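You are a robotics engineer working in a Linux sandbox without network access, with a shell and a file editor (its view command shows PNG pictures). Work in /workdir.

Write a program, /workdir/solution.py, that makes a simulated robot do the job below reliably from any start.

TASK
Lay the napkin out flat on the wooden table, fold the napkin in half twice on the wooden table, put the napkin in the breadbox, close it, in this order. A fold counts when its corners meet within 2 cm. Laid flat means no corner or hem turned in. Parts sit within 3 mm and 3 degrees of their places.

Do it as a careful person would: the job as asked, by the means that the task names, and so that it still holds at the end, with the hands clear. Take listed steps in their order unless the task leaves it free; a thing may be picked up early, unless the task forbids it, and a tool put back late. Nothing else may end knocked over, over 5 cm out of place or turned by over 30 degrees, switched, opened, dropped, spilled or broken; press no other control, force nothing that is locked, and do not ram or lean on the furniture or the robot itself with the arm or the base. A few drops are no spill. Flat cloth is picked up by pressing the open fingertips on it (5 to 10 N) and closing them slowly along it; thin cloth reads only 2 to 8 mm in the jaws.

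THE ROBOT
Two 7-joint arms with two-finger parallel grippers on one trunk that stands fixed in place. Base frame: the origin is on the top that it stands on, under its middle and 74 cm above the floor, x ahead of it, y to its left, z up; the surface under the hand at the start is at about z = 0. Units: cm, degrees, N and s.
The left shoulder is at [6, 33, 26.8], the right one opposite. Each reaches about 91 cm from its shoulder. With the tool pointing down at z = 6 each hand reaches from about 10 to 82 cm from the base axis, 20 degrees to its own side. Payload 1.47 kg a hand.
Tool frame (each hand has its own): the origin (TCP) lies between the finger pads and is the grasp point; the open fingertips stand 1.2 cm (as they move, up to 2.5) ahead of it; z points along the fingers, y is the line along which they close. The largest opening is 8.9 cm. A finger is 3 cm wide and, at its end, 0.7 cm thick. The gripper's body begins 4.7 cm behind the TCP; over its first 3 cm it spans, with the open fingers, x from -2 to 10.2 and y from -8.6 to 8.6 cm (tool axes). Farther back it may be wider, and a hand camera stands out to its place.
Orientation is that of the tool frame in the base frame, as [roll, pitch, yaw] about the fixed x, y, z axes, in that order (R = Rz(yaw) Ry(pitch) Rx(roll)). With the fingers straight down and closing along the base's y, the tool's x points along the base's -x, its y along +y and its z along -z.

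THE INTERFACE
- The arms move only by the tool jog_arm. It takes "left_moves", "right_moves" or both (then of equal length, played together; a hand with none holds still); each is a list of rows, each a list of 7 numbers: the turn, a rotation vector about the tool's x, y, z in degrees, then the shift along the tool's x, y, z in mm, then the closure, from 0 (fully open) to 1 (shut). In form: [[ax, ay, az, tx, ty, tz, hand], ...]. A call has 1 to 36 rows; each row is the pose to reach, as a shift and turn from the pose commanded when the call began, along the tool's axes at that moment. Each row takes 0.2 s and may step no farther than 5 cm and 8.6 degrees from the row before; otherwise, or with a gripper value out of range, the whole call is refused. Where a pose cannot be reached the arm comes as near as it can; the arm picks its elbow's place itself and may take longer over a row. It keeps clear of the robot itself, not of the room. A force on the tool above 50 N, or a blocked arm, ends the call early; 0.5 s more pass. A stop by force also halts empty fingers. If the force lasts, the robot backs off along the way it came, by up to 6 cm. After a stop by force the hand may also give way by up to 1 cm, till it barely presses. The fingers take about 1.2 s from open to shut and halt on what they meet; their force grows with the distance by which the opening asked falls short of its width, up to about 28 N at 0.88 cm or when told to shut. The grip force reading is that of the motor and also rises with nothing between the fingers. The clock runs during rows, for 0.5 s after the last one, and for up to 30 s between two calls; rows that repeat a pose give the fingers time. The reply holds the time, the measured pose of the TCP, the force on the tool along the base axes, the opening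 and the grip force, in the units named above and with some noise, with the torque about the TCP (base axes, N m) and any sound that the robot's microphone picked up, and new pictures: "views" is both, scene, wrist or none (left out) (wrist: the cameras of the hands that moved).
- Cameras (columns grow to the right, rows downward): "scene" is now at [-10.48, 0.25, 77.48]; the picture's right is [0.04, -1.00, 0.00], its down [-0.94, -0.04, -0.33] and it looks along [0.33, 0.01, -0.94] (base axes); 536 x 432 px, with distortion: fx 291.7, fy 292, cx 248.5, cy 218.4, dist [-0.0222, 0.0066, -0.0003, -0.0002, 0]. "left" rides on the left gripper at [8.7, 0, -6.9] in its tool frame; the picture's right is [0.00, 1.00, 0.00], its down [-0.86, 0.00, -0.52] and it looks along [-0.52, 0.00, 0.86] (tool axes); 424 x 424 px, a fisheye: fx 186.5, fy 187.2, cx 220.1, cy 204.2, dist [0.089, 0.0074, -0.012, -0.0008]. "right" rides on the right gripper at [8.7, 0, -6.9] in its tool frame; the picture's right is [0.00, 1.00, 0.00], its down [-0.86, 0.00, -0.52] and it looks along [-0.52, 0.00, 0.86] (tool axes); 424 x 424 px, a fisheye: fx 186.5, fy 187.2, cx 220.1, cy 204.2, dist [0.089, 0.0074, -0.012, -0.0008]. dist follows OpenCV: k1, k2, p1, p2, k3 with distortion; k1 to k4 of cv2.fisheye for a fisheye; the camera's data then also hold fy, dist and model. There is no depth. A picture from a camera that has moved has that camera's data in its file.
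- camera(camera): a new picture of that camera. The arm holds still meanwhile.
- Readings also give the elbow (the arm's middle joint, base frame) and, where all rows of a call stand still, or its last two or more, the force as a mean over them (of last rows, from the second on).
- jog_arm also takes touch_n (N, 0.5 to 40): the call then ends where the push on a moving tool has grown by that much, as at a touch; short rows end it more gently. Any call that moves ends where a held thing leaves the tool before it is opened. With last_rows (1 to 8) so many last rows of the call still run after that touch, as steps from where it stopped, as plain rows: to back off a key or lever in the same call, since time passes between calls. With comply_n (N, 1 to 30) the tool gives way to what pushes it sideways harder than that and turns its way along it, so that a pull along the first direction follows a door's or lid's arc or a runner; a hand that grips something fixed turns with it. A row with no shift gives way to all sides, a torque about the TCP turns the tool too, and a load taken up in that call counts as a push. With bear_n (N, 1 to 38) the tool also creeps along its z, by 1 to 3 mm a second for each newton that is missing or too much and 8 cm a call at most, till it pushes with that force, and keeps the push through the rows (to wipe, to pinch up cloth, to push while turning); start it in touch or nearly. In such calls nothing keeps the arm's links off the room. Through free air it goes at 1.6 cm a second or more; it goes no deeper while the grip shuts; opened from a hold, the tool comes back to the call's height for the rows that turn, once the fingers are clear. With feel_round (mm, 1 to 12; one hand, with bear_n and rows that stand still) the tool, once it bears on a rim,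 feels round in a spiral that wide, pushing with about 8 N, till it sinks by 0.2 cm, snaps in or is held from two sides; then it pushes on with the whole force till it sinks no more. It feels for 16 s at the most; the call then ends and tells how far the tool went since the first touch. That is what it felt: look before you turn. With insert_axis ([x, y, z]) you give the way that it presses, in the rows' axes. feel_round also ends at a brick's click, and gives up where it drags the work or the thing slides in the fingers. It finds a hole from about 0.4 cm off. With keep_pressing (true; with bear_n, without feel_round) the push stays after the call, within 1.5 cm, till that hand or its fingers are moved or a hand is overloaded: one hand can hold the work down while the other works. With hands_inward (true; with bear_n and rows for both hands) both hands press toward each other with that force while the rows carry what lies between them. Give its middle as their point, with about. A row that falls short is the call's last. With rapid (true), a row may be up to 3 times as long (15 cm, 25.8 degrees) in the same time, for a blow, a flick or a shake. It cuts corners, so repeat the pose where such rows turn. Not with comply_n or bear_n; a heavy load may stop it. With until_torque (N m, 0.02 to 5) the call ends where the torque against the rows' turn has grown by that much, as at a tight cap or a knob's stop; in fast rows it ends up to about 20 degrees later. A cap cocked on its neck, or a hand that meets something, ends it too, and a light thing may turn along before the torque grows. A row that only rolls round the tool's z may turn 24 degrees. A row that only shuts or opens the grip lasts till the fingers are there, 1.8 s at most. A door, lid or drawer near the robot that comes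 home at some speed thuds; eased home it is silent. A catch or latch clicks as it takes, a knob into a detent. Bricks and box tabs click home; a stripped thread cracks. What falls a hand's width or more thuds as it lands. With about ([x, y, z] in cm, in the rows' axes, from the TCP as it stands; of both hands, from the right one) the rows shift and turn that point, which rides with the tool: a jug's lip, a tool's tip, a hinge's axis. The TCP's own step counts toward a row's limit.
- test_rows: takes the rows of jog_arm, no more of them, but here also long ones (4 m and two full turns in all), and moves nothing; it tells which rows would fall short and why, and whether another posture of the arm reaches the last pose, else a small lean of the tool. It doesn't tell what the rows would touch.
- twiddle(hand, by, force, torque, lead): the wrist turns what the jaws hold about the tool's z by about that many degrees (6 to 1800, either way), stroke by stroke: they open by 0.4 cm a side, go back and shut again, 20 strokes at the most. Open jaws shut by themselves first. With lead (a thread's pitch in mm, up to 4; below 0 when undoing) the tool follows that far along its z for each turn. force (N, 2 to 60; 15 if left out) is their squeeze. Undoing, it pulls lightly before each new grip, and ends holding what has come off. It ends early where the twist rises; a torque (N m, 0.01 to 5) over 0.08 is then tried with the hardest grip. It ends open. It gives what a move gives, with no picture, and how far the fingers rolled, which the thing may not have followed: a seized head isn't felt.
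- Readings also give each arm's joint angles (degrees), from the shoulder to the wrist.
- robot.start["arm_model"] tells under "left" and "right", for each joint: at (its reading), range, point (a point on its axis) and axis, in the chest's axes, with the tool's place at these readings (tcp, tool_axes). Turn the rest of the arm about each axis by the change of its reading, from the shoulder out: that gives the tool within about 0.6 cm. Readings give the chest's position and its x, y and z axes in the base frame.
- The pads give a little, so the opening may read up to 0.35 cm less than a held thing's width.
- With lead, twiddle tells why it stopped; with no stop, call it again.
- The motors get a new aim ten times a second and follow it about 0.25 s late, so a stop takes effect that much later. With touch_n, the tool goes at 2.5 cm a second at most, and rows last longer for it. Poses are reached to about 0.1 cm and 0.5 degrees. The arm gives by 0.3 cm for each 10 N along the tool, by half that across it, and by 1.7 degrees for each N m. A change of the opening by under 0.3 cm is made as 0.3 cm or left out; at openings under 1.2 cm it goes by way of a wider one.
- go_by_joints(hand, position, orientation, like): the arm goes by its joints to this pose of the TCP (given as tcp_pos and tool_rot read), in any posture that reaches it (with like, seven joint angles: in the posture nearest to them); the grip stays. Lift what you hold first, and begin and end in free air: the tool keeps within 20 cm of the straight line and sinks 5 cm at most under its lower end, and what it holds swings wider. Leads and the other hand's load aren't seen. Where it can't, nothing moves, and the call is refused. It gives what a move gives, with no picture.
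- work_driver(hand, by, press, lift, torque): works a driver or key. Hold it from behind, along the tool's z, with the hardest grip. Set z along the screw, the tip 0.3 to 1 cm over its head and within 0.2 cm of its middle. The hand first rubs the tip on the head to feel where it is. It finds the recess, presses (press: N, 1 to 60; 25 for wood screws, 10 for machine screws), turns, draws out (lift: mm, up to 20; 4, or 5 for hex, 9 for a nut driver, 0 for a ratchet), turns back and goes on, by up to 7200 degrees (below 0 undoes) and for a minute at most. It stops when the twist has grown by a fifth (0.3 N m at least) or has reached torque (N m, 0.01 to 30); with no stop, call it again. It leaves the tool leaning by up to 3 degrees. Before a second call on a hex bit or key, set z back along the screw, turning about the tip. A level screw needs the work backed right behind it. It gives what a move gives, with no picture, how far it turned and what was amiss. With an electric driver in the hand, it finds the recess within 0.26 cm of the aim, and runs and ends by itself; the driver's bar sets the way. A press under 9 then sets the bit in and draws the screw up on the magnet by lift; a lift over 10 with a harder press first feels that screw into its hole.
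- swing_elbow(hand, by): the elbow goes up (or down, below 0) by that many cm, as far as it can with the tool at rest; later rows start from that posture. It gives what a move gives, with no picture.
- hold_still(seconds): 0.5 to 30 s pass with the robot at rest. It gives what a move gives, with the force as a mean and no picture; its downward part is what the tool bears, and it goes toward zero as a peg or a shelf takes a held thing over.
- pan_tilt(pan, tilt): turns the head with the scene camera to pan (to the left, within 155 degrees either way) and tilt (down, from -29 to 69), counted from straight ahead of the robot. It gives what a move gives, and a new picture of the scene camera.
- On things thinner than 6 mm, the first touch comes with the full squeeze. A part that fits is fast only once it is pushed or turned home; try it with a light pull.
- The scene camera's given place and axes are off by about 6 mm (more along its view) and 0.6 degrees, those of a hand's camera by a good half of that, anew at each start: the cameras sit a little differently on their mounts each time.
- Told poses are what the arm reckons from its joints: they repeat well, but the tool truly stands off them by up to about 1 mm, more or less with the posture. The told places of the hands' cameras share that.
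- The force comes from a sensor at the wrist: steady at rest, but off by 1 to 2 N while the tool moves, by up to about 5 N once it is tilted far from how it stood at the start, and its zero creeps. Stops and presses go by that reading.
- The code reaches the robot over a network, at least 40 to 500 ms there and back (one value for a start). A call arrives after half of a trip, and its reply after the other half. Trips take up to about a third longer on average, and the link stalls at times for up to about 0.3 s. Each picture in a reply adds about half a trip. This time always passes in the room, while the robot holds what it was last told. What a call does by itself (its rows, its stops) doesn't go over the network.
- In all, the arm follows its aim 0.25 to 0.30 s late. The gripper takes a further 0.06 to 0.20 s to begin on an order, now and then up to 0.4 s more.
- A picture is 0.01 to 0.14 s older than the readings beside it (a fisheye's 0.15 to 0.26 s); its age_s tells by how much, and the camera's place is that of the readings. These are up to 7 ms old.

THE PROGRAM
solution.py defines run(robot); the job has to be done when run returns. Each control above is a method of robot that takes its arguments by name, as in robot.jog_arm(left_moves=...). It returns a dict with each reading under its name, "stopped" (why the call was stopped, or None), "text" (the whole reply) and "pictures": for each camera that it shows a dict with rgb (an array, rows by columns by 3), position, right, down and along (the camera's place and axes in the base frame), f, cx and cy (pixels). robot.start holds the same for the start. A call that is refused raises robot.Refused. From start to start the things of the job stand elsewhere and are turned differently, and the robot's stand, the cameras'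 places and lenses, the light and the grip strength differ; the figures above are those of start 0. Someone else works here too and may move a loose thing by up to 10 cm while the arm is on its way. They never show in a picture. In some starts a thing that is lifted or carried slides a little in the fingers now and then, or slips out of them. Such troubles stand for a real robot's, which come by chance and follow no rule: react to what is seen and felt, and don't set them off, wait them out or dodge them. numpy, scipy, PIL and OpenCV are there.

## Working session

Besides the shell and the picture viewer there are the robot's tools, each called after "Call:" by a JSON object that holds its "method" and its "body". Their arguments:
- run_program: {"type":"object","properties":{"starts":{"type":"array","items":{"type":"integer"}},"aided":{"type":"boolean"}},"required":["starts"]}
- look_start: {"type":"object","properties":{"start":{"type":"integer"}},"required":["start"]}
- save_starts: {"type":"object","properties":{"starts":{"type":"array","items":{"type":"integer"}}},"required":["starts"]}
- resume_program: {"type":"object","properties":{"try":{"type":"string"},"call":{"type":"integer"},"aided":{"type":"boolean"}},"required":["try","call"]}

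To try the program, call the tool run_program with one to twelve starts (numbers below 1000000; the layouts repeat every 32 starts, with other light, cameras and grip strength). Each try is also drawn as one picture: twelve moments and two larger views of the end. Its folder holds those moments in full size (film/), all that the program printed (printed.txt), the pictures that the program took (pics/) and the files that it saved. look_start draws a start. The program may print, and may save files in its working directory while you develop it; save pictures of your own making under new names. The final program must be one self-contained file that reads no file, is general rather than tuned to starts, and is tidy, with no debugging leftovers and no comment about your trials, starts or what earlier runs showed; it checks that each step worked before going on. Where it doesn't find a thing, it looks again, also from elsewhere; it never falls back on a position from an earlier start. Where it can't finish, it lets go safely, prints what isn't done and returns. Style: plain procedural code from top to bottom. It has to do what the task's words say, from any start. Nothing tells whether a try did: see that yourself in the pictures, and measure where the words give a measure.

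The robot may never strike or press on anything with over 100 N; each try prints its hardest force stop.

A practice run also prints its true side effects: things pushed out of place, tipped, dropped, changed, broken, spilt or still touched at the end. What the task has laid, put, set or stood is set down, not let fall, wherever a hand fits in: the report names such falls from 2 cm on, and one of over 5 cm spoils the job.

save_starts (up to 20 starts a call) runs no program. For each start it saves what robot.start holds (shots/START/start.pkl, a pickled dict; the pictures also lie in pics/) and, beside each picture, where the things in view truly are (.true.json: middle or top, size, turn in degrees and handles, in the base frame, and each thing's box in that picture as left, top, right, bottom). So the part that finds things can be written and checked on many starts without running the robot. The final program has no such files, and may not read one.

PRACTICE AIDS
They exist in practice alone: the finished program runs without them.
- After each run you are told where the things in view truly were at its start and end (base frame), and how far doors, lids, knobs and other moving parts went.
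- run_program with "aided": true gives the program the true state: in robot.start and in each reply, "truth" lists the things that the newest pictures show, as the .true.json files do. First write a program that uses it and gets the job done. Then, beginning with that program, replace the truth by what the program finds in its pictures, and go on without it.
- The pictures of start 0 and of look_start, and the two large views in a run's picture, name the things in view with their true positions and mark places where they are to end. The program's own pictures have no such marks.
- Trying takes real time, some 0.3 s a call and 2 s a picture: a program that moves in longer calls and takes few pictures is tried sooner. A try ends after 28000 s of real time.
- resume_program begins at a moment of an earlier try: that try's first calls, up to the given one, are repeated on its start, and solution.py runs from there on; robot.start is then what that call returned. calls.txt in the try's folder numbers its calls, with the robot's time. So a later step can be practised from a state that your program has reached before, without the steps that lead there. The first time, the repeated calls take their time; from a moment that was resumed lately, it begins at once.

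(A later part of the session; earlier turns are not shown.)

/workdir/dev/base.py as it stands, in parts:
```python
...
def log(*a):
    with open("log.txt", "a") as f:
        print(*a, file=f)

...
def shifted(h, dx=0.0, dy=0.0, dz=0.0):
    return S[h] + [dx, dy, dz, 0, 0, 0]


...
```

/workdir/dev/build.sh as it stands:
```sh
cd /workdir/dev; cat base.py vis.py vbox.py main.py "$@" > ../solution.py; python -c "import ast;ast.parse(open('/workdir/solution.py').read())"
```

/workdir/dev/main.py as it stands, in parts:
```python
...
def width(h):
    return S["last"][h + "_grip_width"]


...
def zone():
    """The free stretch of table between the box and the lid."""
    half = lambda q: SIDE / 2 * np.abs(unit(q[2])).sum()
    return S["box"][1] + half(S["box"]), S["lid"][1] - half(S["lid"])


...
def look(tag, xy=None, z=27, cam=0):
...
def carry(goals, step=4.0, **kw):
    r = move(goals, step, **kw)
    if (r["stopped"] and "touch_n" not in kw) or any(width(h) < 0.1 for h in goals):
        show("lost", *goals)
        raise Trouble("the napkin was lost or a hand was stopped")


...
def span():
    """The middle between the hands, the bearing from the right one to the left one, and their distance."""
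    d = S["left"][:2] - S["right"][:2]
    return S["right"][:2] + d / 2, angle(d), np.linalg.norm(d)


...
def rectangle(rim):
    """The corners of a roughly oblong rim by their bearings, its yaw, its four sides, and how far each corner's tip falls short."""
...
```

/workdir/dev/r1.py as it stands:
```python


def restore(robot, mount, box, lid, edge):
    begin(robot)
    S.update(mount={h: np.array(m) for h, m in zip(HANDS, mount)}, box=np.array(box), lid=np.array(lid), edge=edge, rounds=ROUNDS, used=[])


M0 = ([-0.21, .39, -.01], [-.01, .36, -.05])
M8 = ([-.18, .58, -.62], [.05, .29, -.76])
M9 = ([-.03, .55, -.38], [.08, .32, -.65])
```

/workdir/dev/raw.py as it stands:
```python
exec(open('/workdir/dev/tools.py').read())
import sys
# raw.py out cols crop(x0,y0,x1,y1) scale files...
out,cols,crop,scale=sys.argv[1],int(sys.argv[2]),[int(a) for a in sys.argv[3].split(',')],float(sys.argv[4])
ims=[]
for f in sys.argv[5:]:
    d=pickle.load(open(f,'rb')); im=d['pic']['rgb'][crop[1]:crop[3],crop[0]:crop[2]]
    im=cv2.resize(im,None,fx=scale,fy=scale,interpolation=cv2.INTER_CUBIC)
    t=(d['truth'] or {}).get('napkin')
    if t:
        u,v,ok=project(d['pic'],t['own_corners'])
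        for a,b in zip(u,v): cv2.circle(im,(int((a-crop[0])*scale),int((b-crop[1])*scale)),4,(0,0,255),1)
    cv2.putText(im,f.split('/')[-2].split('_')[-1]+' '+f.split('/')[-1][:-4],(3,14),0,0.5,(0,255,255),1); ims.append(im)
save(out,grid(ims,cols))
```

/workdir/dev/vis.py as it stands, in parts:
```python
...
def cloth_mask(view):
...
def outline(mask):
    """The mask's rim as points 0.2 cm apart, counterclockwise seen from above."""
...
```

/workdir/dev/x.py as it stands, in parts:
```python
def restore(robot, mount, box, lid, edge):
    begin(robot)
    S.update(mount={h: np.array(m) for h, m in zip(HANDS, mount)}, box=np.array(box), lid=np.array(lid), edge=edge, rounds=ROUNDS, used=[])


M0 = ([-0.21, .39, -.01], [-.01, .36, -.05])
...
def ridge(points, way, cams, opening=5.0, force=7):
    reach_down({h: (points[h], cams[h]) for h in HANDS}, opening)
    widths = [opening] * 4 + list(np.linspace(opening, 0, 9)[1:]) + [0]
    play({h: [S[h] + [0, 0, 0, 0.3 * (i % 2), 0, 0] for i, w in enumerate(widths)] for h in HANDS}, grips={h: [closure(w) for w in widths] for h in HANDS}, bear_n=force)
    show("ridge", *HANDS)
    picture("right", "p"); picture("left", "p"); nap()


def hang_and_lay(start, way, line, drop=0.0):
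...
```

```bash
cd /workdir/dev && cat x.py | tail -40; cat tools.py; ls ../runs; cat ../runs/018_start0/log.txt; cat ../runs/020_start0/log.txt; tail -12 ../runs/018_start0/calls.txt
```

```text
    carry(together(abreast(mid, 19, line0, gap, cams), abreast(start, 20, line, gap, turned)), 2.5)
    show("hang", *HANDS)
    picture("right", "h"); picture("left", "h"); nap()
    carry(together(*[abreast(start + s * unit(way), z + drop, line, gap, turned) for s, z in ((0, 18), (2, 15.5), (11, 6.5), (15.2, 3.4))]), 2)
    show("down", *HANDS)
    picture("right", "d"); picture("left", "d"); nap()
    let_go(HANDS, 3)
    move({h: [off(S[h], 0.8 * unit(way), 2), off(S[h], 1.5 * unit(way), 8)] for h in HANDS}, 2)


def mid_fold_1(r):
    c, yaw = r["corners"], r["yaw"]
    near, far = (c[135] + c[-135]) / 2, (c[45] + c[-45]) / 2
    ridge({"right": near + 1.8 * unit(yaw), "left": far - 1.8 * unit(yaw)}, yaw + 90, {"right": yaw, "left": yaw})
    hang_and_lay(np.array([span()[0][0], zone()[0] + 25]), -90, 0)
    return rectangle(outline(cloth_mask(look("half", [37, zone()[0] + 17], 22))))


def mid_fold_2(r, opening=5.0, force=7):
    c, yaw = r["corners"], r["yaw"]
    right, left = (c[-45] + c[-135]) / 2, (c[45] + c[135]) / 2
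    ridge({"right": right + 1.8 * unit(yaw + 90), "left": left - 1.8 * unit(yaw + 90)}, yaw, {"right": yaw - 90, "left": yaw + 90}, opening, force)
    hang_and_lay(np.array([30, span()[0][1]]), 0, 90)
    return rectangle(outline(cloth_mask(look("quarter", [37, zone()[0] + 17], 18))))
def run(robot):
    restore(robot, M0, [38.1, -13.9, 0], [38.9, 58, 0], 54.4)
    h = "left"
    variants = [(35.5, 7.5, 0, 0, 10, 1.8, 7), (44, 7.5, 0, 0, 10, 1.8, 7), (28.4, 7.5, 0, 0, 10, 1.8, 7), (39.8, 7.5, 0, 0, 10, 1.8, 7), (32.1, 7.5, 0, 0, 10, 1.8, 7), (46.5, 7.5, 0, 0, 10, 1.8, 7),
                (36.0, 8.6, 0, 0, 10, 1.8, 7), (43.3, 8.6, 0, 0, 10, 1.8, 7), (29.5, 8.6, 0, 0, 10, 1.8, 7), (38.5, 6.3, 0, 0, 10, 1.8, 7), (33.3, 6.3, 0, 0, 10, 1.8, 7), (45.2, 6.3, 0, 0, 10, 1.8, 7)]
    go(h, P([35.5, 20], 9, 90), 0.3)
    for i, (x, opening, skew, asym, n, inset, force) in enumerate(variants):
        q = P([x, 22.1 - inset - (x - 35) * 0.05], 2.8, 90 + skew)
        move({h: [at(q, 5.5), q]}, 2.5, grips={h: closure(opening)})
        widths = [opening] * 4 + list(np.linspace(opening, 0, n + 1)[1:]) + [0]
        play({h: [off(S[h], unit(skew) * asym * (opening - w)) + [0, 0, 0, 0.3 * (k % 2), 0, 0] for k, w in enumerate(widths)]}, grips={h: [closure(w) for w in widths]}, bear_n=force)
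        log("variant", variants[i], "width", width(h), S["last"]["left_force"])
        picture(h, f"v{i}"); nap()
        widths = [0] * 1 + list(np.linspace(0, opening + 0.3, 7)[1:])
        play({h: [off(S[h], -unit(skew) * asym * w) + [0, 0, 0, 0.3 * (k % 2), 0, 0] for k, w in enumerate(widths)]}, grips={h: [closure(w) for w in widths]}, bear_n=5)
        move({h: shifted(h, dz=3)})
import json,pickle,glob,os
exec(open('/workdir/dev/base.py').read()); exec(open('/workdir/dev/vis.py').read()); exec(open('/workdir/dev/vbox.py').read())
def load(f):
    f=f.replace('.png','').replace('.json','')
    p=json.load(open(f+'.json'))
    for k in('position','right','down','along','dist'): p[k]=np.array(p[k],float)
    p['rgb']=cv2.imread(f+'.png')[...,::-1].copy(); return p
def save(f,im): cv2.imwrite(f,np.ascontiguousarray(im[...,::-1]) if im.ndim==3 else im)
def grid(ims,cols):
    H=max(a.shape[0] for a in ims);W=max(a.shape[1] for a in ims)
    ims=[np.pad(a,((0,H-a.shape[0]+2),(0,W-a.shape[1]+2),(0,0))) for a in ims]
    while len(ims)%cols: ims.append(np.zeros_like(ims[0]))
    return np.vstack([np.hstack(ims[i:i+cols]) for i in range(0,len(ims),cols)])
def draw(view,mask,pts=(),pad=6,scale=2,centre=None,half=None,label=''):
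    im=np.clip(view['rgb'],0,255).astype(np.uint8); im[~view['ok']]//=3
    o=outline(mask)
    if centre is None:
        if len(o)==0: return np.zeros((50,50,3),np.uint8)
        centre=(o.max(0)+o.min(0))/2; half=half or (o.max(0)-o.min(0)).max()/2+pad
    a=to_px(np.array(centre)+half).astype(int).clip(0); b=to_px(np.array(centre)-half).astype(int)
    im=cv2.resize(im[a[1]:b[1],a[0]:b[0]],None,fx=scale,fy=scale,interpolation=cv2.INTER_CUBIC)
    f=lambda p:tuple(((to_px(p)-a+0.5)*scale-0.5).round().astype(int).tolist())
    for p in o[::2]: cv2.circle(im,f(p),0,(0,255,0),-1)
    for p,txt,col in pts:
        cv2.circle(im,f(p),4,col,1); cv2.putText(im,txt,tuple(np.add(f(p),(5,-3)).tolist()),0,0.45,col,1)
    cv2.putText(im,label,(3,14),0,0.5,(0,255,255),1)
    return im
002_start1
004_start1
005_start0
005_start17
005_start5
005_start8
006_start0
006_start1
006_start17
006_start18
006_start2
006_start3
006_start5
006_start8
007_start8
008_start18
009_start8
010_start8
011_start8
012_start8
013_start0
013_start1
013_start13
013_start16
013_start22
013_start25
013_start28
013_start29
013_start4
013_start5
013_start7
013_start9
014_start0
014_start2
014_start8
014_start9
015_start0
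016_start0
017_start0
018_start0
019_start0
020_start0
[u01] call=3 t=146.7 real=-0
     napkin [[17.8, 5.5, 0.1], [51.3, 6.8, 1.0], [52.0, 39.7, 0.1], [18.2, 39.0, 0.3]] 0.99 1.0 apart [32.9 33.5 33.5 33.8 46.2 48.4]
   rect {45: [51.8, 39.7], 135: [18.0, 39.6], -135: [17.6, 5.4], -45: [51.7, 5.6]} yaw 0 sides [33.8 34.2 34.1 34.1] short [0.8 0.3 0.2 0.9] area 1156 dent 0.6
[ridge] call=8 t=159.8 real=17
     left [50.2 22.6  2.6 -0.1 -0.6  0.2] force=[-1.6, 0.2, 8.0] grip_width=0.28 joint angles=[12.2, 17.6, 1.1, 132.7, -0.5, 29.0, 13.6]
     right [19.7 22.7  2.6  0.1 -0.2 -0.5] force=[0.5, -0.5, 7.4] grip_width=0.2 joint angles=[52.0, 38.7, 27.3, 102.8, -24.4, 43.9, 91.8]
     napkin [[18.0, 7.6, 0.1], [51.5, 9.2, 1.0], [53.3, 35.8, 0.1], [19.0, 37.5, 0.3]] 0.86 2.0 apart [26.7 29.9 33.6 34.3 43.1 45.2]
[hang] call=11 t=163.0 real=34
     left [50.1 23.1 19.6 -0.1  0.5 -0.3] force=[-0.6, 0.3, -0.6] grip_width=0.28 joint angles=[11.5, -1.0, 1.2, 123.5, -0.2, 58.0, 12.7]
     right [19.8 23.1 19.6  0.1  0.2  0.3] force=[0.1, -0.1, -0.4] grip_width=0.2 joint angles=[49.6, 25.7, 32.5, 92.6, -14.6, 66.5, 85.4]
     napkin [[18.8, 23.3, 1.1], [52.1, 22.2, 3.4], [53.0, 23.4, 2.5], [19.1, 24.4, 2.0]] 0.09 18.5 apart [ 1.5  1.7 33.1 33.4 33.9 34.2]
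[down] call=14 t=167.2 real=58
     left [50.3  7.7  3.6  0.4 -0.1  0.2] force=[-0.4, -0.3, 1.6] grip_width=0.28 joint angles=[23.3, 24.6, 6.5, 119.4, -4.3, 36.1, 33.1]
     right [19.8  7.8  3.5  0.6  0.2  0.3] force=[0.0, -0.1, 0.0] grip_width=0.2 joint angles=[40.3, 15.6, 30.0, 136.5, -14.9, 31.2, 81.7]
     napkin [[18.3, 21.3, 0.4], [52.6, 20.7, 0.1], [53.0, 21.7, 0.4], [19.0, 22.3, 0.2]] 0.46 2.9 apart [ 1.1  1.2 33.6 34.  34.3 34.7]
[half] call=21 t=176.2 real=85
     napkin [[18.3, 21.3, 0.4], [52.4, 20.9, 0.1], [52.9, 21.9, 0.4], [19.0, 22.3, 0.2]] 0.47 2.7 apart [ 1.2  1.2 33.4 33.9 34.1 34.6]
   rect {45: [53.1, 21.3], 135: [18.3, 23.1], -135: [18.0, 6.6], -45: [52.6, 5.8]} yaw -1 sides [34.8 16.5 34.6 15.6] short [ 0.2  1.  -0.8  0.8] area 556 dent 0.6
[ridge] call=26 t=189.6 real=122
     left [35.9 20.3  2.7 88.8 -0.3 -0.1] force=[-0.8, -0.3, 5.9] grip_width=1.12 joint angles=[2.6, -1.1, 20.6, 159.0, 0.6, 21.9, 111.4]
     right [ 35.4   8.2   2.7 -91.4  -0.   -0.3] force=[-0.6, 0.0, 6.6] grip_width=0.28 joint angles=[28.8, 27.8, 25.9, 119.9, -19.8, 36.2, 159.7]
     napkin [[20.4, 21.2, 0.4], [51.2, 20.7, 0.1], [51.5, 21.7, 0.1], [21.2, 22.2, 0.2]] 0.44 2.8 apart [ 1.   1.3 30.  30.3 30.8 31.1]
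[hang] call=29 t=193.1 real=146
     left [29.9 20.4 19.6 91.2  0.4  0.1] force=[-1.1, 0.4, -0.3] grip_width=1.12 joint angles=[8.4, -41.2, 17.4, 155.7, 12.8, 65.0, 107.3]
     right [ 29.9   8.1  19.5 -89.2  -0.1   0.3] force=[0.0, 0.0, -0.4] grip_width=0.25 joint angles=[26.8, 3.8, 33.8, 118.8, -2.7, 58.3, 151.1]
     napkin [[26.3, 16.5, 0.3], [38.9, 8.6, 0.1], [30.3, 21.0, 1.4], [27.4, 21.9, 2.8]] 0.13 18.5 apart [ 3.3  6.1  6.1 14.9 15.1 17.8]
[down] call=32 t=197.3 real=175
     left [45.3 20.4  3.4 91.2 -0.1 -0.4] force=[-0.2, 0.3, -0.5] grip_width=1.12 joint angles=[-1.9, 11.5, 19.1, 140.8, -8.7, 28.6, 115.6]
     right [ 45.2   8.2   3.4 -89.1   0.2  -0.1] force=[-0.1, 0.0, 0.2] grip_width=0.25 joint angles=[25.4, 36.3, 23.6, 103.7, -19.6, 44.1, 148.2]
     napkin [[28.2, 16.3, 0.5], [40.0, 8.4, 0.1], [33.8, 21.1, 0.1], [30.7, 21.9, 0.1]] 0.26 3.9 apart [ 3.2  6.1  7.4 14.1 14.2 16.4]
[quarter] call=39 t=207.6 real=211
     napkin [[28.1, 16.5, 0.6], [40.0, 8.4, 0.1], [33.8, 21.1, 0.1], [30.7, 22.0, 0.1]] 0.27 3.8 apart [ 3.2  6.1  7.3 14.1 14.4 16.5]
   rect {45: [46.5, 23.1], 135: [29.1, 22.7], -135: [30.1, 2.3], -45: [46.4, 4.5]} yaw 2 sides [17.4 20.4 16.5 18.6] short [-0.1  2.   1.5  2.3] area 316 dent 1.9
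variant (35.5, 7.5, 0, 0, 10, 1.8, 7) width 1.15 [-1.1, -1.1, 6.3]
     napkin [[21.9, 23.5, 0.5], [49.6, 23.5, 0.1], [49.4, 24.6, 0.1], [23.0, 24.3, 0.3]] 0.43 3.1 apart [ 1.1  1.4 26.4 26.6 27.5 27.7]
variant (44, 7.5, 0, 0, 10, 1.8, 7) width 1.01 [-0.9, 0.0, 6.1]
     napkin [[20.3, 22.4, 0.4], [48.2, 22.8, 0.1], [47.9, 24.1, 0.1], [21.3, 23.3, 0.3]] 0.42 3.6 apart [ 1.3  1.3 26.6 26.9 27.7 27.9]
variant (28.4, 7.5, 0, 0, 10, 1.8, 7) width 0.36 [-0.2, 0.3, 7.7]
     napkin [[24.4, 23.2, 1.3], [50.6, 23.2, 0.1], [50.4, 24.6, 0.1], [24.8, 23.1, 1.2]] 0.42 2.9 apart [ 0.4  1.4 25.7 25.8 26.1 26.2]
variant (39.8, 7.5, 0, 0, 10, 1.8, 7) width 0.73 [0.0, -0.7, 6.5]
     napkin [[24.2, 24.8, 0.6], [49.1, 24.1, 0.1], [46.1, 26.3, 0.1], [25.7, 25.6, 0.4]] 0.39 3.5 apart [ 1.7  3.7 20.4 22.  23.4 24.9]
variant (32.1, 7.5, 0, 0, 10, 1.8, 7) width 0.36 [-0.6, -0.2, 7.6]
     napkin [[27.3, 24.3, 0.8], [50.5, 24.0, 0.1], [49.3, 26.2, 0.1], [28.9, 24.9, 1.1]] 0.37 3.5 apart [ 1.7  2.5 20.5 21.6 22.1 23.2]
variant (46.5, 7.5, 0, 0, 10, 1.8, 7) width 0.31 [-0.3, -0.2, 6.8]
     napkin [[24.9, 24.7, 0.5], [48.6, 23.6, 0.1], [47.8, 24.8, 0.2], [26.6, 25.6, 0.8]] 0.38 2.8 apart [ 1.4  1.9 21.2 22.1 22.9 23.7]
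variant (36.0, 8.6, 0, 0, 10, 1.8, 7) width 0.56 [0.1, -0.6, 6.3]
     napkin [[28.0, 25.8, 0.8], [48.1, 25.3, 0.1], [46.4, 27.4, 0.4], [29.7, 26.2, 0.7]] 0.38 3.6 apart [ 1.7  2.7 16.7 18.4 18.5 20.1]
variant (43.3, 8.6, 0, 0, 10, 1.8, 7) width 0.59 [-0.8, 0.3, 6.9]
     napkin [[25.4, 25.4, 0.8], [46.5, 23.9, 0.6], [46.1, 25.9, 0.6], [26.8, 26.1, 0.6]] 0.36 3.0 apart [ 1.6  2.  19.3 19.8 20.7 21.2]
variant (29.5, 8.6, 0, 0, 10, 1.8, 7) width 1.09 [-0.2, 0.7, 8.5]
     napkin [[27.2, 23.8, 1.3], [48.3, 24.6, 0.1], [46.4, 26.9, 0.1], [28.2, 23.3, 2.1]] 0.35 3.5 apart [ 1.4  3.  18.7 19.5 20.2 21.1]
variant (38.5, 6.3, 0, 0, 10, 1.8, 7) width 0.31 [-0.8, -0.1, 8.6]
     napkin [[27.6, 25.9, 0.6], [48.0, 25.5, 0.1], [45.4, 28.0, 0.1], [28.8, 26.0, 1.5]] 0.38 4.6 apart [ 1.5  3.6 16.8 17.9 19.3 20.4]
variant (33.3, 6.3, 0, 0, 10, 1.8, 7) width 0.28 [0.0, -0.7, 7.0]
     napkin [[28.3, 26.0, 1.2], [48.1, 25.2, 0.1], [46.6, 27.6, 0.1], [30.2, 26.0, 1.2]] 0.37 3.0 apart [ 1.9  2.8 16.5 18.  18.4 19.8]
variant (45.2, 6.3, 0, 0, 10, 1.8, 7) width 0.95 [0.1, 0.3, 8.5]
     napkin [[24.4, 25.4, 0.7], [47.9, 24.3, 0.1], [47.7, 26.3, 0.1], [26.3, 26.2, 0.3]] 0.37 3.5 apart [ 2.   2.1 21.4 21.7 23.3 23.5]
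82 190.2 s camera
83 193.1 s jog_arm
84 193.4 s camera
85 193.8 s camera
86 197.3 s jog_arm
87 197.6 s camera
88 198.0 s camera
89 199.6 s jog_arm
90 201.8 s jog_arm
91 204.4 s jog_arm
92 207.6 s jog_arm
93 207.9 s camera
```

```bash
cd /workdir/runs && cat 019_start0/log.txt; cat 017_start0/log.txt | head -60; ls 019_start0 020_start0 018_start0; head -c 1500 020_start0/printed.txt
```

```text
variant (35.5, 5, 0, 0, 8, 1.8, 7) width 1.12 1.12
     napkin [[20.8, 23.1, 0.5], [51.3, 22.2, 0.1], [50.4, 24.0, 0.1], [22.1, 24.1, 0.3]] 0.45 4.8 apart [ 1.7  2.  28.3 29.3 29.6 30.5]
variant (35.5, 3.5, 0, 0, 6, 1.8, 7) width 0.2 0.2
     napkin [[21.2, 23.7, 0.5], [52.1, 21.9, 0.1], [51.3, 23.8, 0.1], [22.7, 24.7, 0.3]] 0.46 4.5 apart [ 1.8  2.1 28.6 29.5 30.1 31. ]
variant (35.5, 7.5, 0, 0, 10, 1.8, 7) width 0.39 0.39
     napkin [[24.9, 25.1, 0.5], [50.3, 23.4, 0.1], [49.4, 25.2, 0.1], [26.5, 25.2, 0.3]] 0.41 6.3 apart [ 1.6  2.  22.9 23.9 24.5 25.5]
[u01] call=3 t=146.7 real=-0
     napkin [[17.8, 5.5, 0.1], [51.3, 6.8, 1.0], [52.0, 39.7, 0.1], [18.2, 39.0, 0.3]] 0.99 1.0 apart [32.9 33.5 33.5 33.8 46.2 48.4]
   rect {45: [51.9, 39.7], 135: [18.0, 39.6], -135: [17.6, 5.4], -45: [51.7, 5.6]} yaw 0 sides [33.9 34.2 34.1 34.1] short [0.7 0.4 0.3 0.9] area 1154 dent 0.5
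[pinch] call=8 t=159.0 real=21
     right [ 20.6   8.5   2.6 -44.9  -0.4  -0.4] force=[0.2, -0.8, 7.5] grip_width=0.17 joint angles=[34.9, 19.3, 34.1, 135.0, -22.0, 30.1, 131.6]
     left [49.   8.3  2.6 45.4 -0.4  0.1] force=[0.7, -0.7, 5.1] grip_width=0.28 joint angles=[19.4, 23.9, 10.4, 123.1, -7.9, 33.3, 80.9]
     napkin [[20.6, 8.5, 0.2], [49.3, 8.6, 1.0], [52.0, 39.7, 0.1], [18.2, 39.0, 0.4]] 0.97 1.3 apart [28.7 30.6 31.2 33.8 43.5 44.3]
   target left [51.9 26.7] [51.2 23.7]
   target right [18.  26.6] None
     napkin [[20.9, 15.8, 8.1], [49.3, 15.7, 8.9], [50.9, 23.5, 0.1], [17.3, 22.2, 0.4]] 0.49 9.2 apart [10.6 11.9 28.4 32.  33.6 33.7]
[down] call=15 t=169.0 real=71
     left [ 48.3  20.7   3.3 -44.9  -0.1  -0. ] force=[-0.3, 0.0, -0.6] grip_width=0.25 joint angles=[0.2, 15.6, 15.4, 135.1, -8.2, 30.0, -22.7]
     right [20.  20.7  3.3 45.4 -0.1  0.4] force=[0.1, -0.2, 0.2] grip_width=0.17 joint angles=[44.1, 37.7, 34.9, 106.4, -29.5, 45.6, 49.3]
     napkin [[20.1, 20.7, 0.9], [48.5, 20.4, 1.7], [50.9, 23.5, 0.3], [17.4, 23.2, 0.3]] 0.48 2.1 apart [ 3.7  4.2 28.4 30.9 31.3 33.5]
     napkin [[19.3, 23.4, 1.2], [48.8, 20.9, 1.6], [50.9, 23.5, 0.3], [17.4, 23.1, 0.3]] 0.48 1.6 apart [ 2.1  3.6 29.6 31.5 31.6 33.5]
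     napkin [[17.9, 23.8, 1.3], [50.7, 22.7, 0.2], [51.0, 23.4, 0.1], [17.5, 23.1, 0.1]] 0.48 1.5 apart [ 0.8  1.4 32.8 33.1 33.2 33.5]
[half] call=31 t=187.7 real=139
     napkin [[17.9, 23.8, 1.3], [50.7, 22.7, 0.2], [51.0, 23.4, 0.1], [17.5, 23.1, 0.1]] 0.48 1.5 apart [ 0.8  1.4 32.8 33.1 33.2 33.5]
   rect {45: [51.1, 23.3], 135: [17.1, 23.9], -135: [16.7, 7.1], -45: [50.9, 6.4]} yaw -1 sides [34.  16.8 34.2 16.9] short [ 0.6 -0.3 -0.1  0.3] area 581 dent 0.6
[pinch] call=36 t=200.9 real=168
     right [ 47.5   8.3   2.6 -91.   -0.2  -0.5] force=[1.4, -0.4, 6.0] grip_width=0.36 joint angles=[39.0, 37.1, 6.6, 100.2, -5.6, 42.5, 139.4]
     left [47.8 21.7  2.7 89.3 -0.3  0.3] force=[0.8, 0.0, 5.8] grip_width=0.56 joint angles=[-8.0, 15.9, 22.1, 136.8, -12.1, 28.6, 113.2]
     napkin [[18.2, 23.7, 1.2], [47.7, 22.8, 1.5], [48.0, 23.4, 0.3], [17.5, 23.0, 0.1]] 0.45 2.9 apart [ 1.4  1.5 29.5 29.8 30.2 30.5]
   SHORT right 0.6950400660301921 [ 59.5   8.1   8.  -91.    0.    0. ] [ 59.2   8.    7.4 -91.    0.1   0.4] ["left joints allow a turn about the tool's z of: [310.0, -70.0]", "right joints allow a turn about the tool's z of: [50.0, -330.0]"]
   target left [28.5 23.7] [30.  23.1]
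   target right [28.1  6.9] [29.9  7.2]
     napkin [[30.7, 23.2, 1.1], [39.2, 22.8, 9.4], [39.2, 23.5, 8.1], [29.9, 22.1, 0.1]] 0.25 10.8 apart [ 1.5  1.7 11.  11.9 12.3 13.2]
[down] call=43 t=210.1 real=235
     left [33.7 21.9  3.3 89.3  0.   0.2] force=[0.1, -0.6, 0.7] grip_width=0.25 joint angles=[-3.1, -7.5, 27.0, 163.8, 9.3, 23.2, 104.4]
     right [ 33.6   8.3   3.4 -90.6  -0.   -0.2] force=[0.6, 0.8, 1.3] grip_width=0.31 joint angles=[48.2, 22.9, 8.1, 122.7, -5.3, 34.5, 150.5]
     napkin [[29.3, 23.2, 1.2], [33.7, 22.7, 2.2], [33.7, 23.4, 0.9], [28.7, 22.0, 0.1]] 0.23 3.6 apart [1.5 1.7 4.4 4.5 5.3 5.5]
     napkin [[29.3, 23.1, 1.1], [35.4, 22.3, 0.8], [34.7, 23.4, 0.5], [28.6, 22.0, 0.1]] 0.23 3.0 apart [1.3 1.6 5.4 6.2 6.3 6.8]
     napkin [[28.4, 23.2, 0.7], [30.3, 20.5, 2.3], [32.6, 23.0, 1.9], [28.0, 22.2, 0.1]] 0.24 2.6 apart [1.2 3.4 3.6 3.7 4.4 5. ]
[quarter] call=58 t=228.9 real=318
     napkin [[28.4, 23.2, 0.7], [30.3, 20.5, 2.3], [32.6, 23.0, 1.9], [28.0, 22.2, 0.1]] 0.24 2.6 apart [1.2 3.4 3.6 3.7 4.4 5. ]
   rect {45: [44.0, 22.8], 135: [26.7, 23.6], -135: [26.1, 6.6], -45: [43.1, 5.4]} yaw -3 sides [17.4 17.  17.  17.4] short [0.3 1.3 1.  0.2] area 290 dent 1.3
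[pinch] call=63 t=241.8 real=353
     right [ 40.5   8.    2.7 -92.7  -0.4  -0.6] force=[2.1, 0.8, 6.3] grip_width=0.39 joint angles=[44.2, 29.1, 5.9, 113.8, -4.8, 36.6, 145.9]
     left [41.2 20.7  2.8 86.8 -0.3  0.1] force=[1.5, -0.8, 6.5] grip_width=1.04 joint angles=[-1.0, 6.4, 19.4, 149.4, -5.1, 24.3, 109.6]
     napkin [[28.9, 23.4, 0.7], [29.5, 21.5, 3.0], [32.9, 23.1, 1.9], [28.5, 22.4, 0.1]] 0.21 3.0 apart [1.2 3.  3.2 3.9 4.2 4.8]
     napkin [[29.3, -13.0, 2.3], [28.8, -10.7, 4.8], [27.8, -5.4, 7.7], [29.5, -8.1, 5.1]] 0.09 22.6 apart [2.7 3.4 4.1 5.6 6.1 9.4]
[down] call=67 t=252.5 real=427
     left [44.  -7.4  4.3 90.  -0.3 -0.3] force=[-0.6, -0.1, -0.5] grip_width=1.04 joint angles=[15.5, 36.1, 35.0, 106.8, -28.7, 46.0, 155.8]
     right [ 44.  -20.4   4.3 -90.   -0.   -0. ] force=[-0.5, -0.6, 2.1] grip_width=0.39 joint angles=[33.5, 7.7, -14.6, 143.5, 4.0, 29.1, 105.6]
     napkin [[29.9, -13.9, 0.7], [29.8, -13.7, 0.7], [29.9, -6.9, 0.9], [33.0, -7.3, 0.7]] 0.21 5.1 apart [0.2 3.1 6.8 7.  7.2 7.3]
     napkin [[29.9, -13.9, 0.7], [29.8, -13.8, 0.7], [29.9, -6.8, 0.8], [33.0, -7.2, 0.7]] 0.23 5.0 apart [0.1 3.1 7.  7.1 7.3 7.4]
   rect {45: [45.6, -5.6], 135: [28.7, -5.8], -135: [27.4, -23.0], -45: [46.2, -23.1]} yaw 0 sides [16.9 17.2 18.8 17.5] short [0.4 1.8 1.6 0.7] area 293 dent 2.0
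   measure box 0.6 [ 38.3 -13.9   0. ] [ 38.31 -14.05  -0.13   5.    -0.39   0.29]
     true breadbox [38.3, -14.0, 2.5] 90.0 0 [0.0, 5.0]
     true breadbox lid [39.3, 58.0, 2.1] 90.0 0 [0.0, 4.2]
   measure lid 0.56 [39.5 57.8  0. ] [39.26 58.11 -0.04  1.32 -0.36 -0.2 ]
     true breadbox [38.3, -14.0, 2.5] 90.0 0 [0.0, 5.0]
     true breadbox lid [39.3, 58.0, 2.1] 90.0 0 [0.0, 4.2]
[knob] call=81 t=277.1 real=470
     left [39.2 58.   4.1  0.  -0.4  0. ] force=[-1.3, 0.1, 0.9] grip_width=3.16 joint angles=[3.7, 13.1, -39.3, 140.0, 16.9, 30.5, -49.5]
   held [ 38.37 -13.97  -0.59   6.9   -0.93  -0.22] [ 38.27 -14.09   9.77  -0.5   -0.    -0.1 ]
     true breadbox [38.3, -14.0, 2.5] 90.0 0 [0.0, 5.0]
     true breadbox lid [38.3, -14.1, 7.7] 90.0 0 [5.5, 9.9]
   held [ 38.37 -13.97  -0.08   6.93  -0.92  -0.25] [ 38.27 -14.04   9.78  -0.     0.1   -0.1 ]
     true breadbox [38.3, -14.0, 2.5] 90.0 0 [0.0, 5.0]
018_start0:
calls.txt
film
film.png
k003_u01.pkl
k009_p.pkl
k010_p.pkl
k012_h.pkl
k013_h.pkl
k015_d.pkl
k016_d.pkl
k021_half.pkl
k027_p.pkl
k028_p.pkl
k030_h.pkl
k031_h.pkl
k033_d.pkl
k034_d.pkl
k039_quarter.pkl
log.txt
pics
printed.txt
solution.py

019_start0:
calls.txt
film
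film.png
k005_v0.pkl
k012_v1.pkl
k019_v2.pkl
log.txt
pics
printed.txt
solution.py

020_start0:
calls.txt
film
film.png
k004_v0.pkl
k009_v1.pkl
k014_v2.pkl
k019_v3.pkl
k024_v4.pkl
k029_v5.pkl
k034_v6.pkl
k039_v7.pkl
k044_v8.pkl
k049_v9.pkl
k054_v10.pkl
k059_v11.pkl
log.txt
pics
printed.txt
solution.py
```

```bash
cd /workdir/runs && python - <<'E'
import glob,re
for f in sorted(glob.glob('01[34]*/log.txt')+glob.glob('01[0-2]*/log.txt')):
    L=open(f).read().split('\n'); out=[]
    for i,l in enumerate(L):
        if l.startswith('[pinch]'):
            w=[]
            for m in L[i+1:i+3]:
                g=re.search(r'grip_width=([\d.]+)',m)
                if g and m.startswith('     '): w.append(g.group(1))
            out.append('/'.join(w))
    print(f.split('/')[0],out)
E
cd /workdir/dev; python raw.py /tmp/a.png 4 110,150,330,330 2 ../runs/020_start0/k004_v0.pkl ../runs/020_start0/k009_v1.pkl ../runs/020_start0/k014_v2.pkl ../runs/020_start0/k019_v3.pkl ../runs/018_start0/k027_p.pkl ../runs/018_start0/k028_p.pkl ../runs/018_start0/k030_h.pkl ../runs/018_start0/k031_h.pkl
```

```text
010_start8 ['0.2/0.24', '0.2/0.16', '0.24/0.28']
011_start8 ['0.2/0.2', '0.28/0.16', '0.0/0.0', '0.0/0.0']
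012_start8 ['0.2/0.24', '0.24/0.24', '0.36/0.24', '0.4/0.36']
013_start0 []
013_start1 []
013_start13 []
013_start16 []
013_start22 []
013_start25 []
013_start28 []
013_start29 []
013_start4 []
013_start5 []
013_start7 []
013_start9 []
014_start0 ['0.17', '0.2', '0.2', '0.17/0.25', '0.0/0.0']
014_start2 []
014_start8 ['0.2', '0.24/0.2', '0.2/0.24', '0.16/0.2', '0.0/0.0']
014_start9 ['0.2', '0.17', '0.36/0.23', '0.17/0.2', '0.23/0.23', '0.2/0.2', '0.2/0.2']
```

View /tmp/a.png

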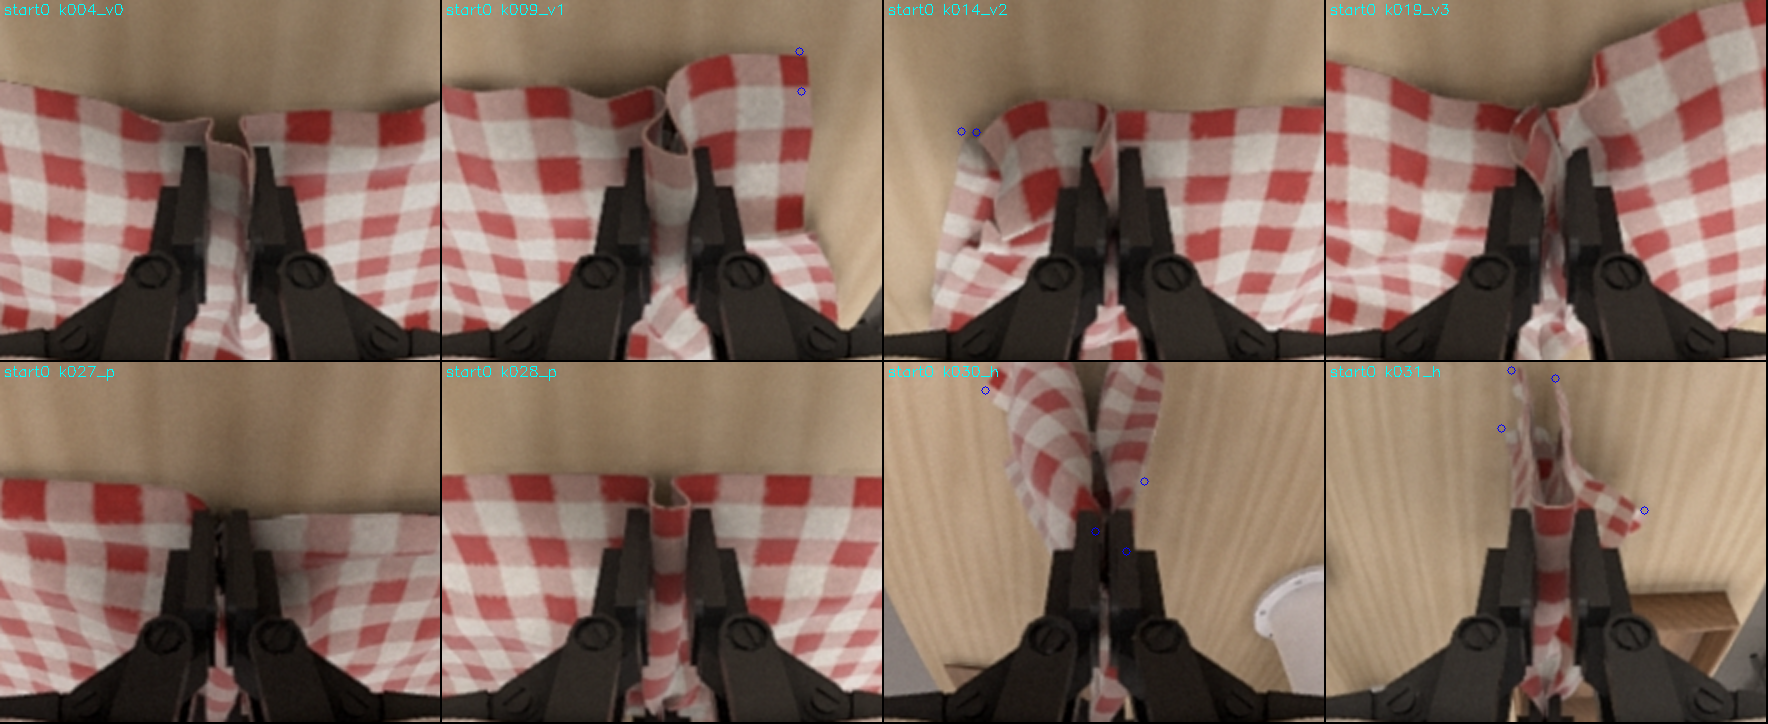

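```bash
cd /workdir/dev && cat r1.py r2.py > x.py && cat >> x.py <<'E'


def run(robot):
    import os, random
    restore(robot, M0, [38.1, -13.9, 0], [38.9, 58, 0], 54.4)
    log(os.getcwd(), time.time())
    skew, opening, inset = random.SystemRandom().choice([(25, 5.5, 2.6), (-25, 5.5, 2.6), (40, 5.5, 2.9), (-40, 5.5, 2.9)])
    log("variant", skew, opening, inset)
    ridge({"right": np.array([35.3, 8.0]), "left": np.array([35.7, 22.1 - inset])}, 0, {"right": -91, "left": 89 + skew}, opening)
    if width("left") < 0.85:
        carry({"left": shifted("left", dz=2) - [0, 0, 0, skew / 2, 0, 0], "right": shifted("right", dz=2)})
        hang_and_lay(np.array([30, span()[0][1]]), 0, 90)
        rectangle(outline(cloth_mask(look("quarter", [37, zone()[0] + 17], 18))))
    log(time.time())
E
sh build.sh x.py
```

```text
(no output)
```

Call:
{"method": "resume_program", "body": {"try": "018_start0", "call": 74, "aided": true}}

```text
start 0: the program ran to its end; ended at 209 s after 19 calls; force stops 0; side effects: none; picture: runs/021_start0/film.png
truly, at the start (base frame, cm): napkin middle [7.6, 58.5, 1.8], its own corners [[5.6, 62.8, 0.1], [13.8, 66.0, 1.2], [14.9, 55.0, 0.4], [-1.5, 51.3, 0.1]], 27% lying open; wooden table top [15.3, 16.0, 0.0], turned -90.0 degrees; breadbox inside top [38.3, -14.0, 0.6], turned 90.0 degrees; breadbox lid middle [39.3, 58.0, 2.1], turned 90.0 degrees; breadbox middle [38.3, -14.0, 2.5], turned 90.0 degrees
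truly, at the end (base frame, cm): napkin middle [38.9, 14.0, 0.6], its own corners [[29.5, 20.6, 1.6], [30.4, 18.3, 0.1], [32.7, 23.5, 0.1], [31.9, 19.5, 1.2]], 26% lying open; wooden table top [15.3, 16.0, 0.0], turned -90.0 degrees; breadbox inside top [38.3, -14.0, 0.6], turned 90.0 degrees; breadbox lid middle [39.3, 58.0, 2.1], turned 90.0 degrees; breadbox middle [38.3, -14.0, 2.5], turned 90.0 degrees
```

Call:
{"method": "resume_program", "body": {"try": "018_start0", "call": 74, "aided": true}}

```text
start 0: the program ran to its end; ended at 211 s after 19 calls; force stops 0; side effects: none; picture: runs/022_start0/film.png
truly, at the start (base frame, cm): napkin middle [7.6, 58.5, 1.8], its own corners [[5.6, 62.8, 0.1], [13.8, 66.0, 1.2], [14.9, 55.0, 0.4], [-1.5, 51.3, 0.1]], 27% lying open; wooden table top [15.3, 16.0, 0.0], turned -90.0 degrees; breadbox inside top [38.3, -14.0, 0.6], turned 90.0 degrees; breadbox lid middle [39.3, 58.0, 2.1], turned 90.0 degrees; breadbox middle [38.3, -14.0, 2.5], turned 90.0 degrees
truly, at the end (base frame, cm): napkin middle [39.3, 14.6, 0.7], its own corners [[31.7, 23.1, 0.1], [33.4, 16.5, 0.1], [37.0, 16.5, 0.1], [31.8, 23.9, 0.1]], 25% lying open; wooden table top [15.3, 16.0, 0.0], turned -90.0 degrees; breadbox inside top [38.3, -14.0, 0.6], turned 90.0 degrees; breadbox lid middle [39.3, 58.0, 2.1], turned 90.0 degrees; breadbox middle [38.3, -14.0, 2.5], turned 90.0 degrees
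```

```bash
cd /workdir/runs; cat 021*/log.txt 022*/log.txt
```

```text
/workdir/runs/021_start0 1798303740.9232771
variant -25 5.5 2.6
[ridge] call=5 t=189.1 real=-0
     left [36.  19.4  2.7 64.5 -0.7  0.3] force=[-1.1, 0.0, 8.1] grip_width=0.25 joint angles=[7.8, -0.4, 16.7, 158.6, 0.3, 21.1, 88.7]
     right [ 35.4   8.3   2.7 -91.    0.1  -0.3] force=[-0.6, 0.8, 7.7] grip_width=0.31 joint angles=[28.8, 27.8, 26.0, 119.8, -19.8, 36.2, 159.3]
     napkin [[20.8, 21.0, 0.4], [51.2, 19.7, 0.1], [51.1, 21.5, 0.1], [22.4, 22.0, 0.2]] 0.42 2.9 apart [ 1.8  1.9 28.7 28.9 30.3 30.4]
[hang] call=9 t=193.7 real=41
     left [30.  19.4 20.  79.1  0.4 -0.3] force=[-0.9, -0.2, -0.1] grip_width=0.25 joint angles=[12.2, -39.4, 15.7, 154.4, 10.8, 64.8, 98.8]
     right [ 29.9   8.   20.  -88.8  -0.3  -0. ] force=[-0.1, 0.0, -0.5] grip_width=0.31 joint angles=[26.6, 3.0, 33.8, 118.7, -2.3, 58.7, 150.3]
     napkin [[27.2, 20.0, 2.0], [30.4, 19.3, 1.6], [31.4, 22.9, 3.3], [28.2, 18.7, 4.4]] 0.09 19.8 apart [2.9 3.3 3.6 4.1 5.3 5.4]
[down] call=12 t=198.2 real=82
     left [45.3 19.5  3.5 79.1 -0.3 -0.3] force=[-0.4, -0.3, -0.3] grip_width=0.25 joint angles=[2.7, 11.5, 15.7, 140.4, -7.2, 28.6, 103.5]
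     right [ 45.2   8.    3.3 -88.7   0.4   0.1] force=[0.0, 0.1, 0.2] grip_width=0.31 joint angles=[25.6, 36.2, 23.3, 103.8, -19.2, 44.4, 147.4]
     napkin [[29.6, 20.6, 1.5], [30.5, 18.3, 0.1], [32.7, 23.5, 0.1], [32.0, 19.5, 1.2]] 0.25 3.3 apart [2.2 2.7 2.8 4.2 4.5 5.6]
[quarter] call=19 t=208.3 real=118
     napkin [[29.5, 20.6, 1.6], [30.4, 18.3, 0.1], [32.7, 23.5, 0.1], [31.9, 19.5, 1.2]] 0.26 3.4 apart [2.2 2.7 2.9 4.2 4.6 5.7]
   rect {45: [46.2, 24.1], 135: [28.6, 23.0], -135: [30.3, 4.9], -45: [47.5, 6.0]} yaw 4 sides [17.6 18.2 17.2 18.2] short [0.5 1.4 0.5 1.4] area 307 dent 2.0
1798303903.2594233
/workdir/runs/022_start0 1798303946.8481748
variant 40 5.5 2.9
[ridge] call=5 t=190.0 real=-0
     left [ 35.9  19.    2.7 129.3  -0.8   0.2] force=[-1.5, 0.0, 9.4] grip_width=0.2 joint angles=[-4.6, -0.4, 29.8, 158.5, 0.1, 21.0, 154.4]
     right [ 35.5   8.3   2.7 -90.9  -0.1  -0.9] force=[-0.4, 1.4, 6.0] grip_width=0.53 joint angles=[28.6, 27.6, 26.0, 120.3, -19.8, 35.3, 159.0]
     napkin [[19.7, 20.7, 0.5], [50.9, 19.8, 0.1], [51.1, 21.0, 0.1], [20.8, 22.1, 0.3]] 0.42 2.3 apart [ 1.2  1.8 30.2 30.3 31.2 31.4]
[hang] call=9 t=194.8 real=45
     left [ 29.9  19.1  20.  112.   -0.1   0.8] force=[0.1, 3.9, -1.0] grip_width=0.2 joint angles=[4.7, -42.1, 22.4, 154.7, 17.1, 65.7, 126.7]
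     right [ 30.2   8.   20.1 -89.2   0.2  -0.3] force=[-0.3, -4.3, -0.3] grip_width=0.28 joint angles=[26.5, 3.3, 33.4, 118.4, -1.8, 58.7, 150.0]
     napkin [[27.4, 23.0, 3.3], [31.4, 18.3, 1.2], [36.4, 18.8, 3.2], [27.8, 24.1, 4.7]] 0.08 19.7 apart [ 1.8  5.4  6.5  7.7  9.9 10.2]
[down] call=12 t=199.2 real=86
     left [ 45.3  19.4   3.4 111.1  -0.5   0. ] force=[-2.9, 1.6, 3.2] grip_width=0.2 joint angles=[-9.6, 12.6, 27.6, 140.5, -12.6, 28.4, 139.5]
     right [ 45.2   8.2   3.6 -88.2   0.3  -0.2] force=[1.4, -0.9, 1.7] grip_width=0.28 joint angles=[25.0, 36.2, 24.0, 103.5, -19.5, 44.5, 147.1]
     napkin [[31.8, 23.1, 0.2], [33.4, 16.5, 0.1], [37.0, 16.5, 0.1], [31.9, 23.9, 0.1]] 0.24 3.2 apart [0.8 3.6 6.8 7.6 8.4 9. ]
[quarter] call=19 t=210.6 real=129
     napkin [[31.7, 23.1, 0.1], [33.4, 16.5, 0.1], [37.0, 16.5, 0.1], [31.8, 23.9, 0.1]] 0.25 2.9 apart [0.8 3.6 6.8 7.6 8.5 9. ]
   rect {45: [47.4, 24.1], 135: [31.2, 24.5], -135: [30.0, 5.7], -45: [46.1, 5.3]} yaw -3 sides [16.3 18.9 16.1 18.9] short [1.5 1.  0.3 1.1] area 298 dent 1.1
1798304115.3709712
```

```bash
cd /workdir/dev; python raw.py /tmp/a.png 4 40,40,400,330 1.2 ../runs/021_start0/k0*_[phd].pkl ../runs/021_start0/k*quarter.pkl ../runs/021_start0/k*quarter.pkl ../runs/022_start0/k0*_[phd].pkl ../runs/022_start0/k*quarter.pkl
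```

```text
(no output)
```

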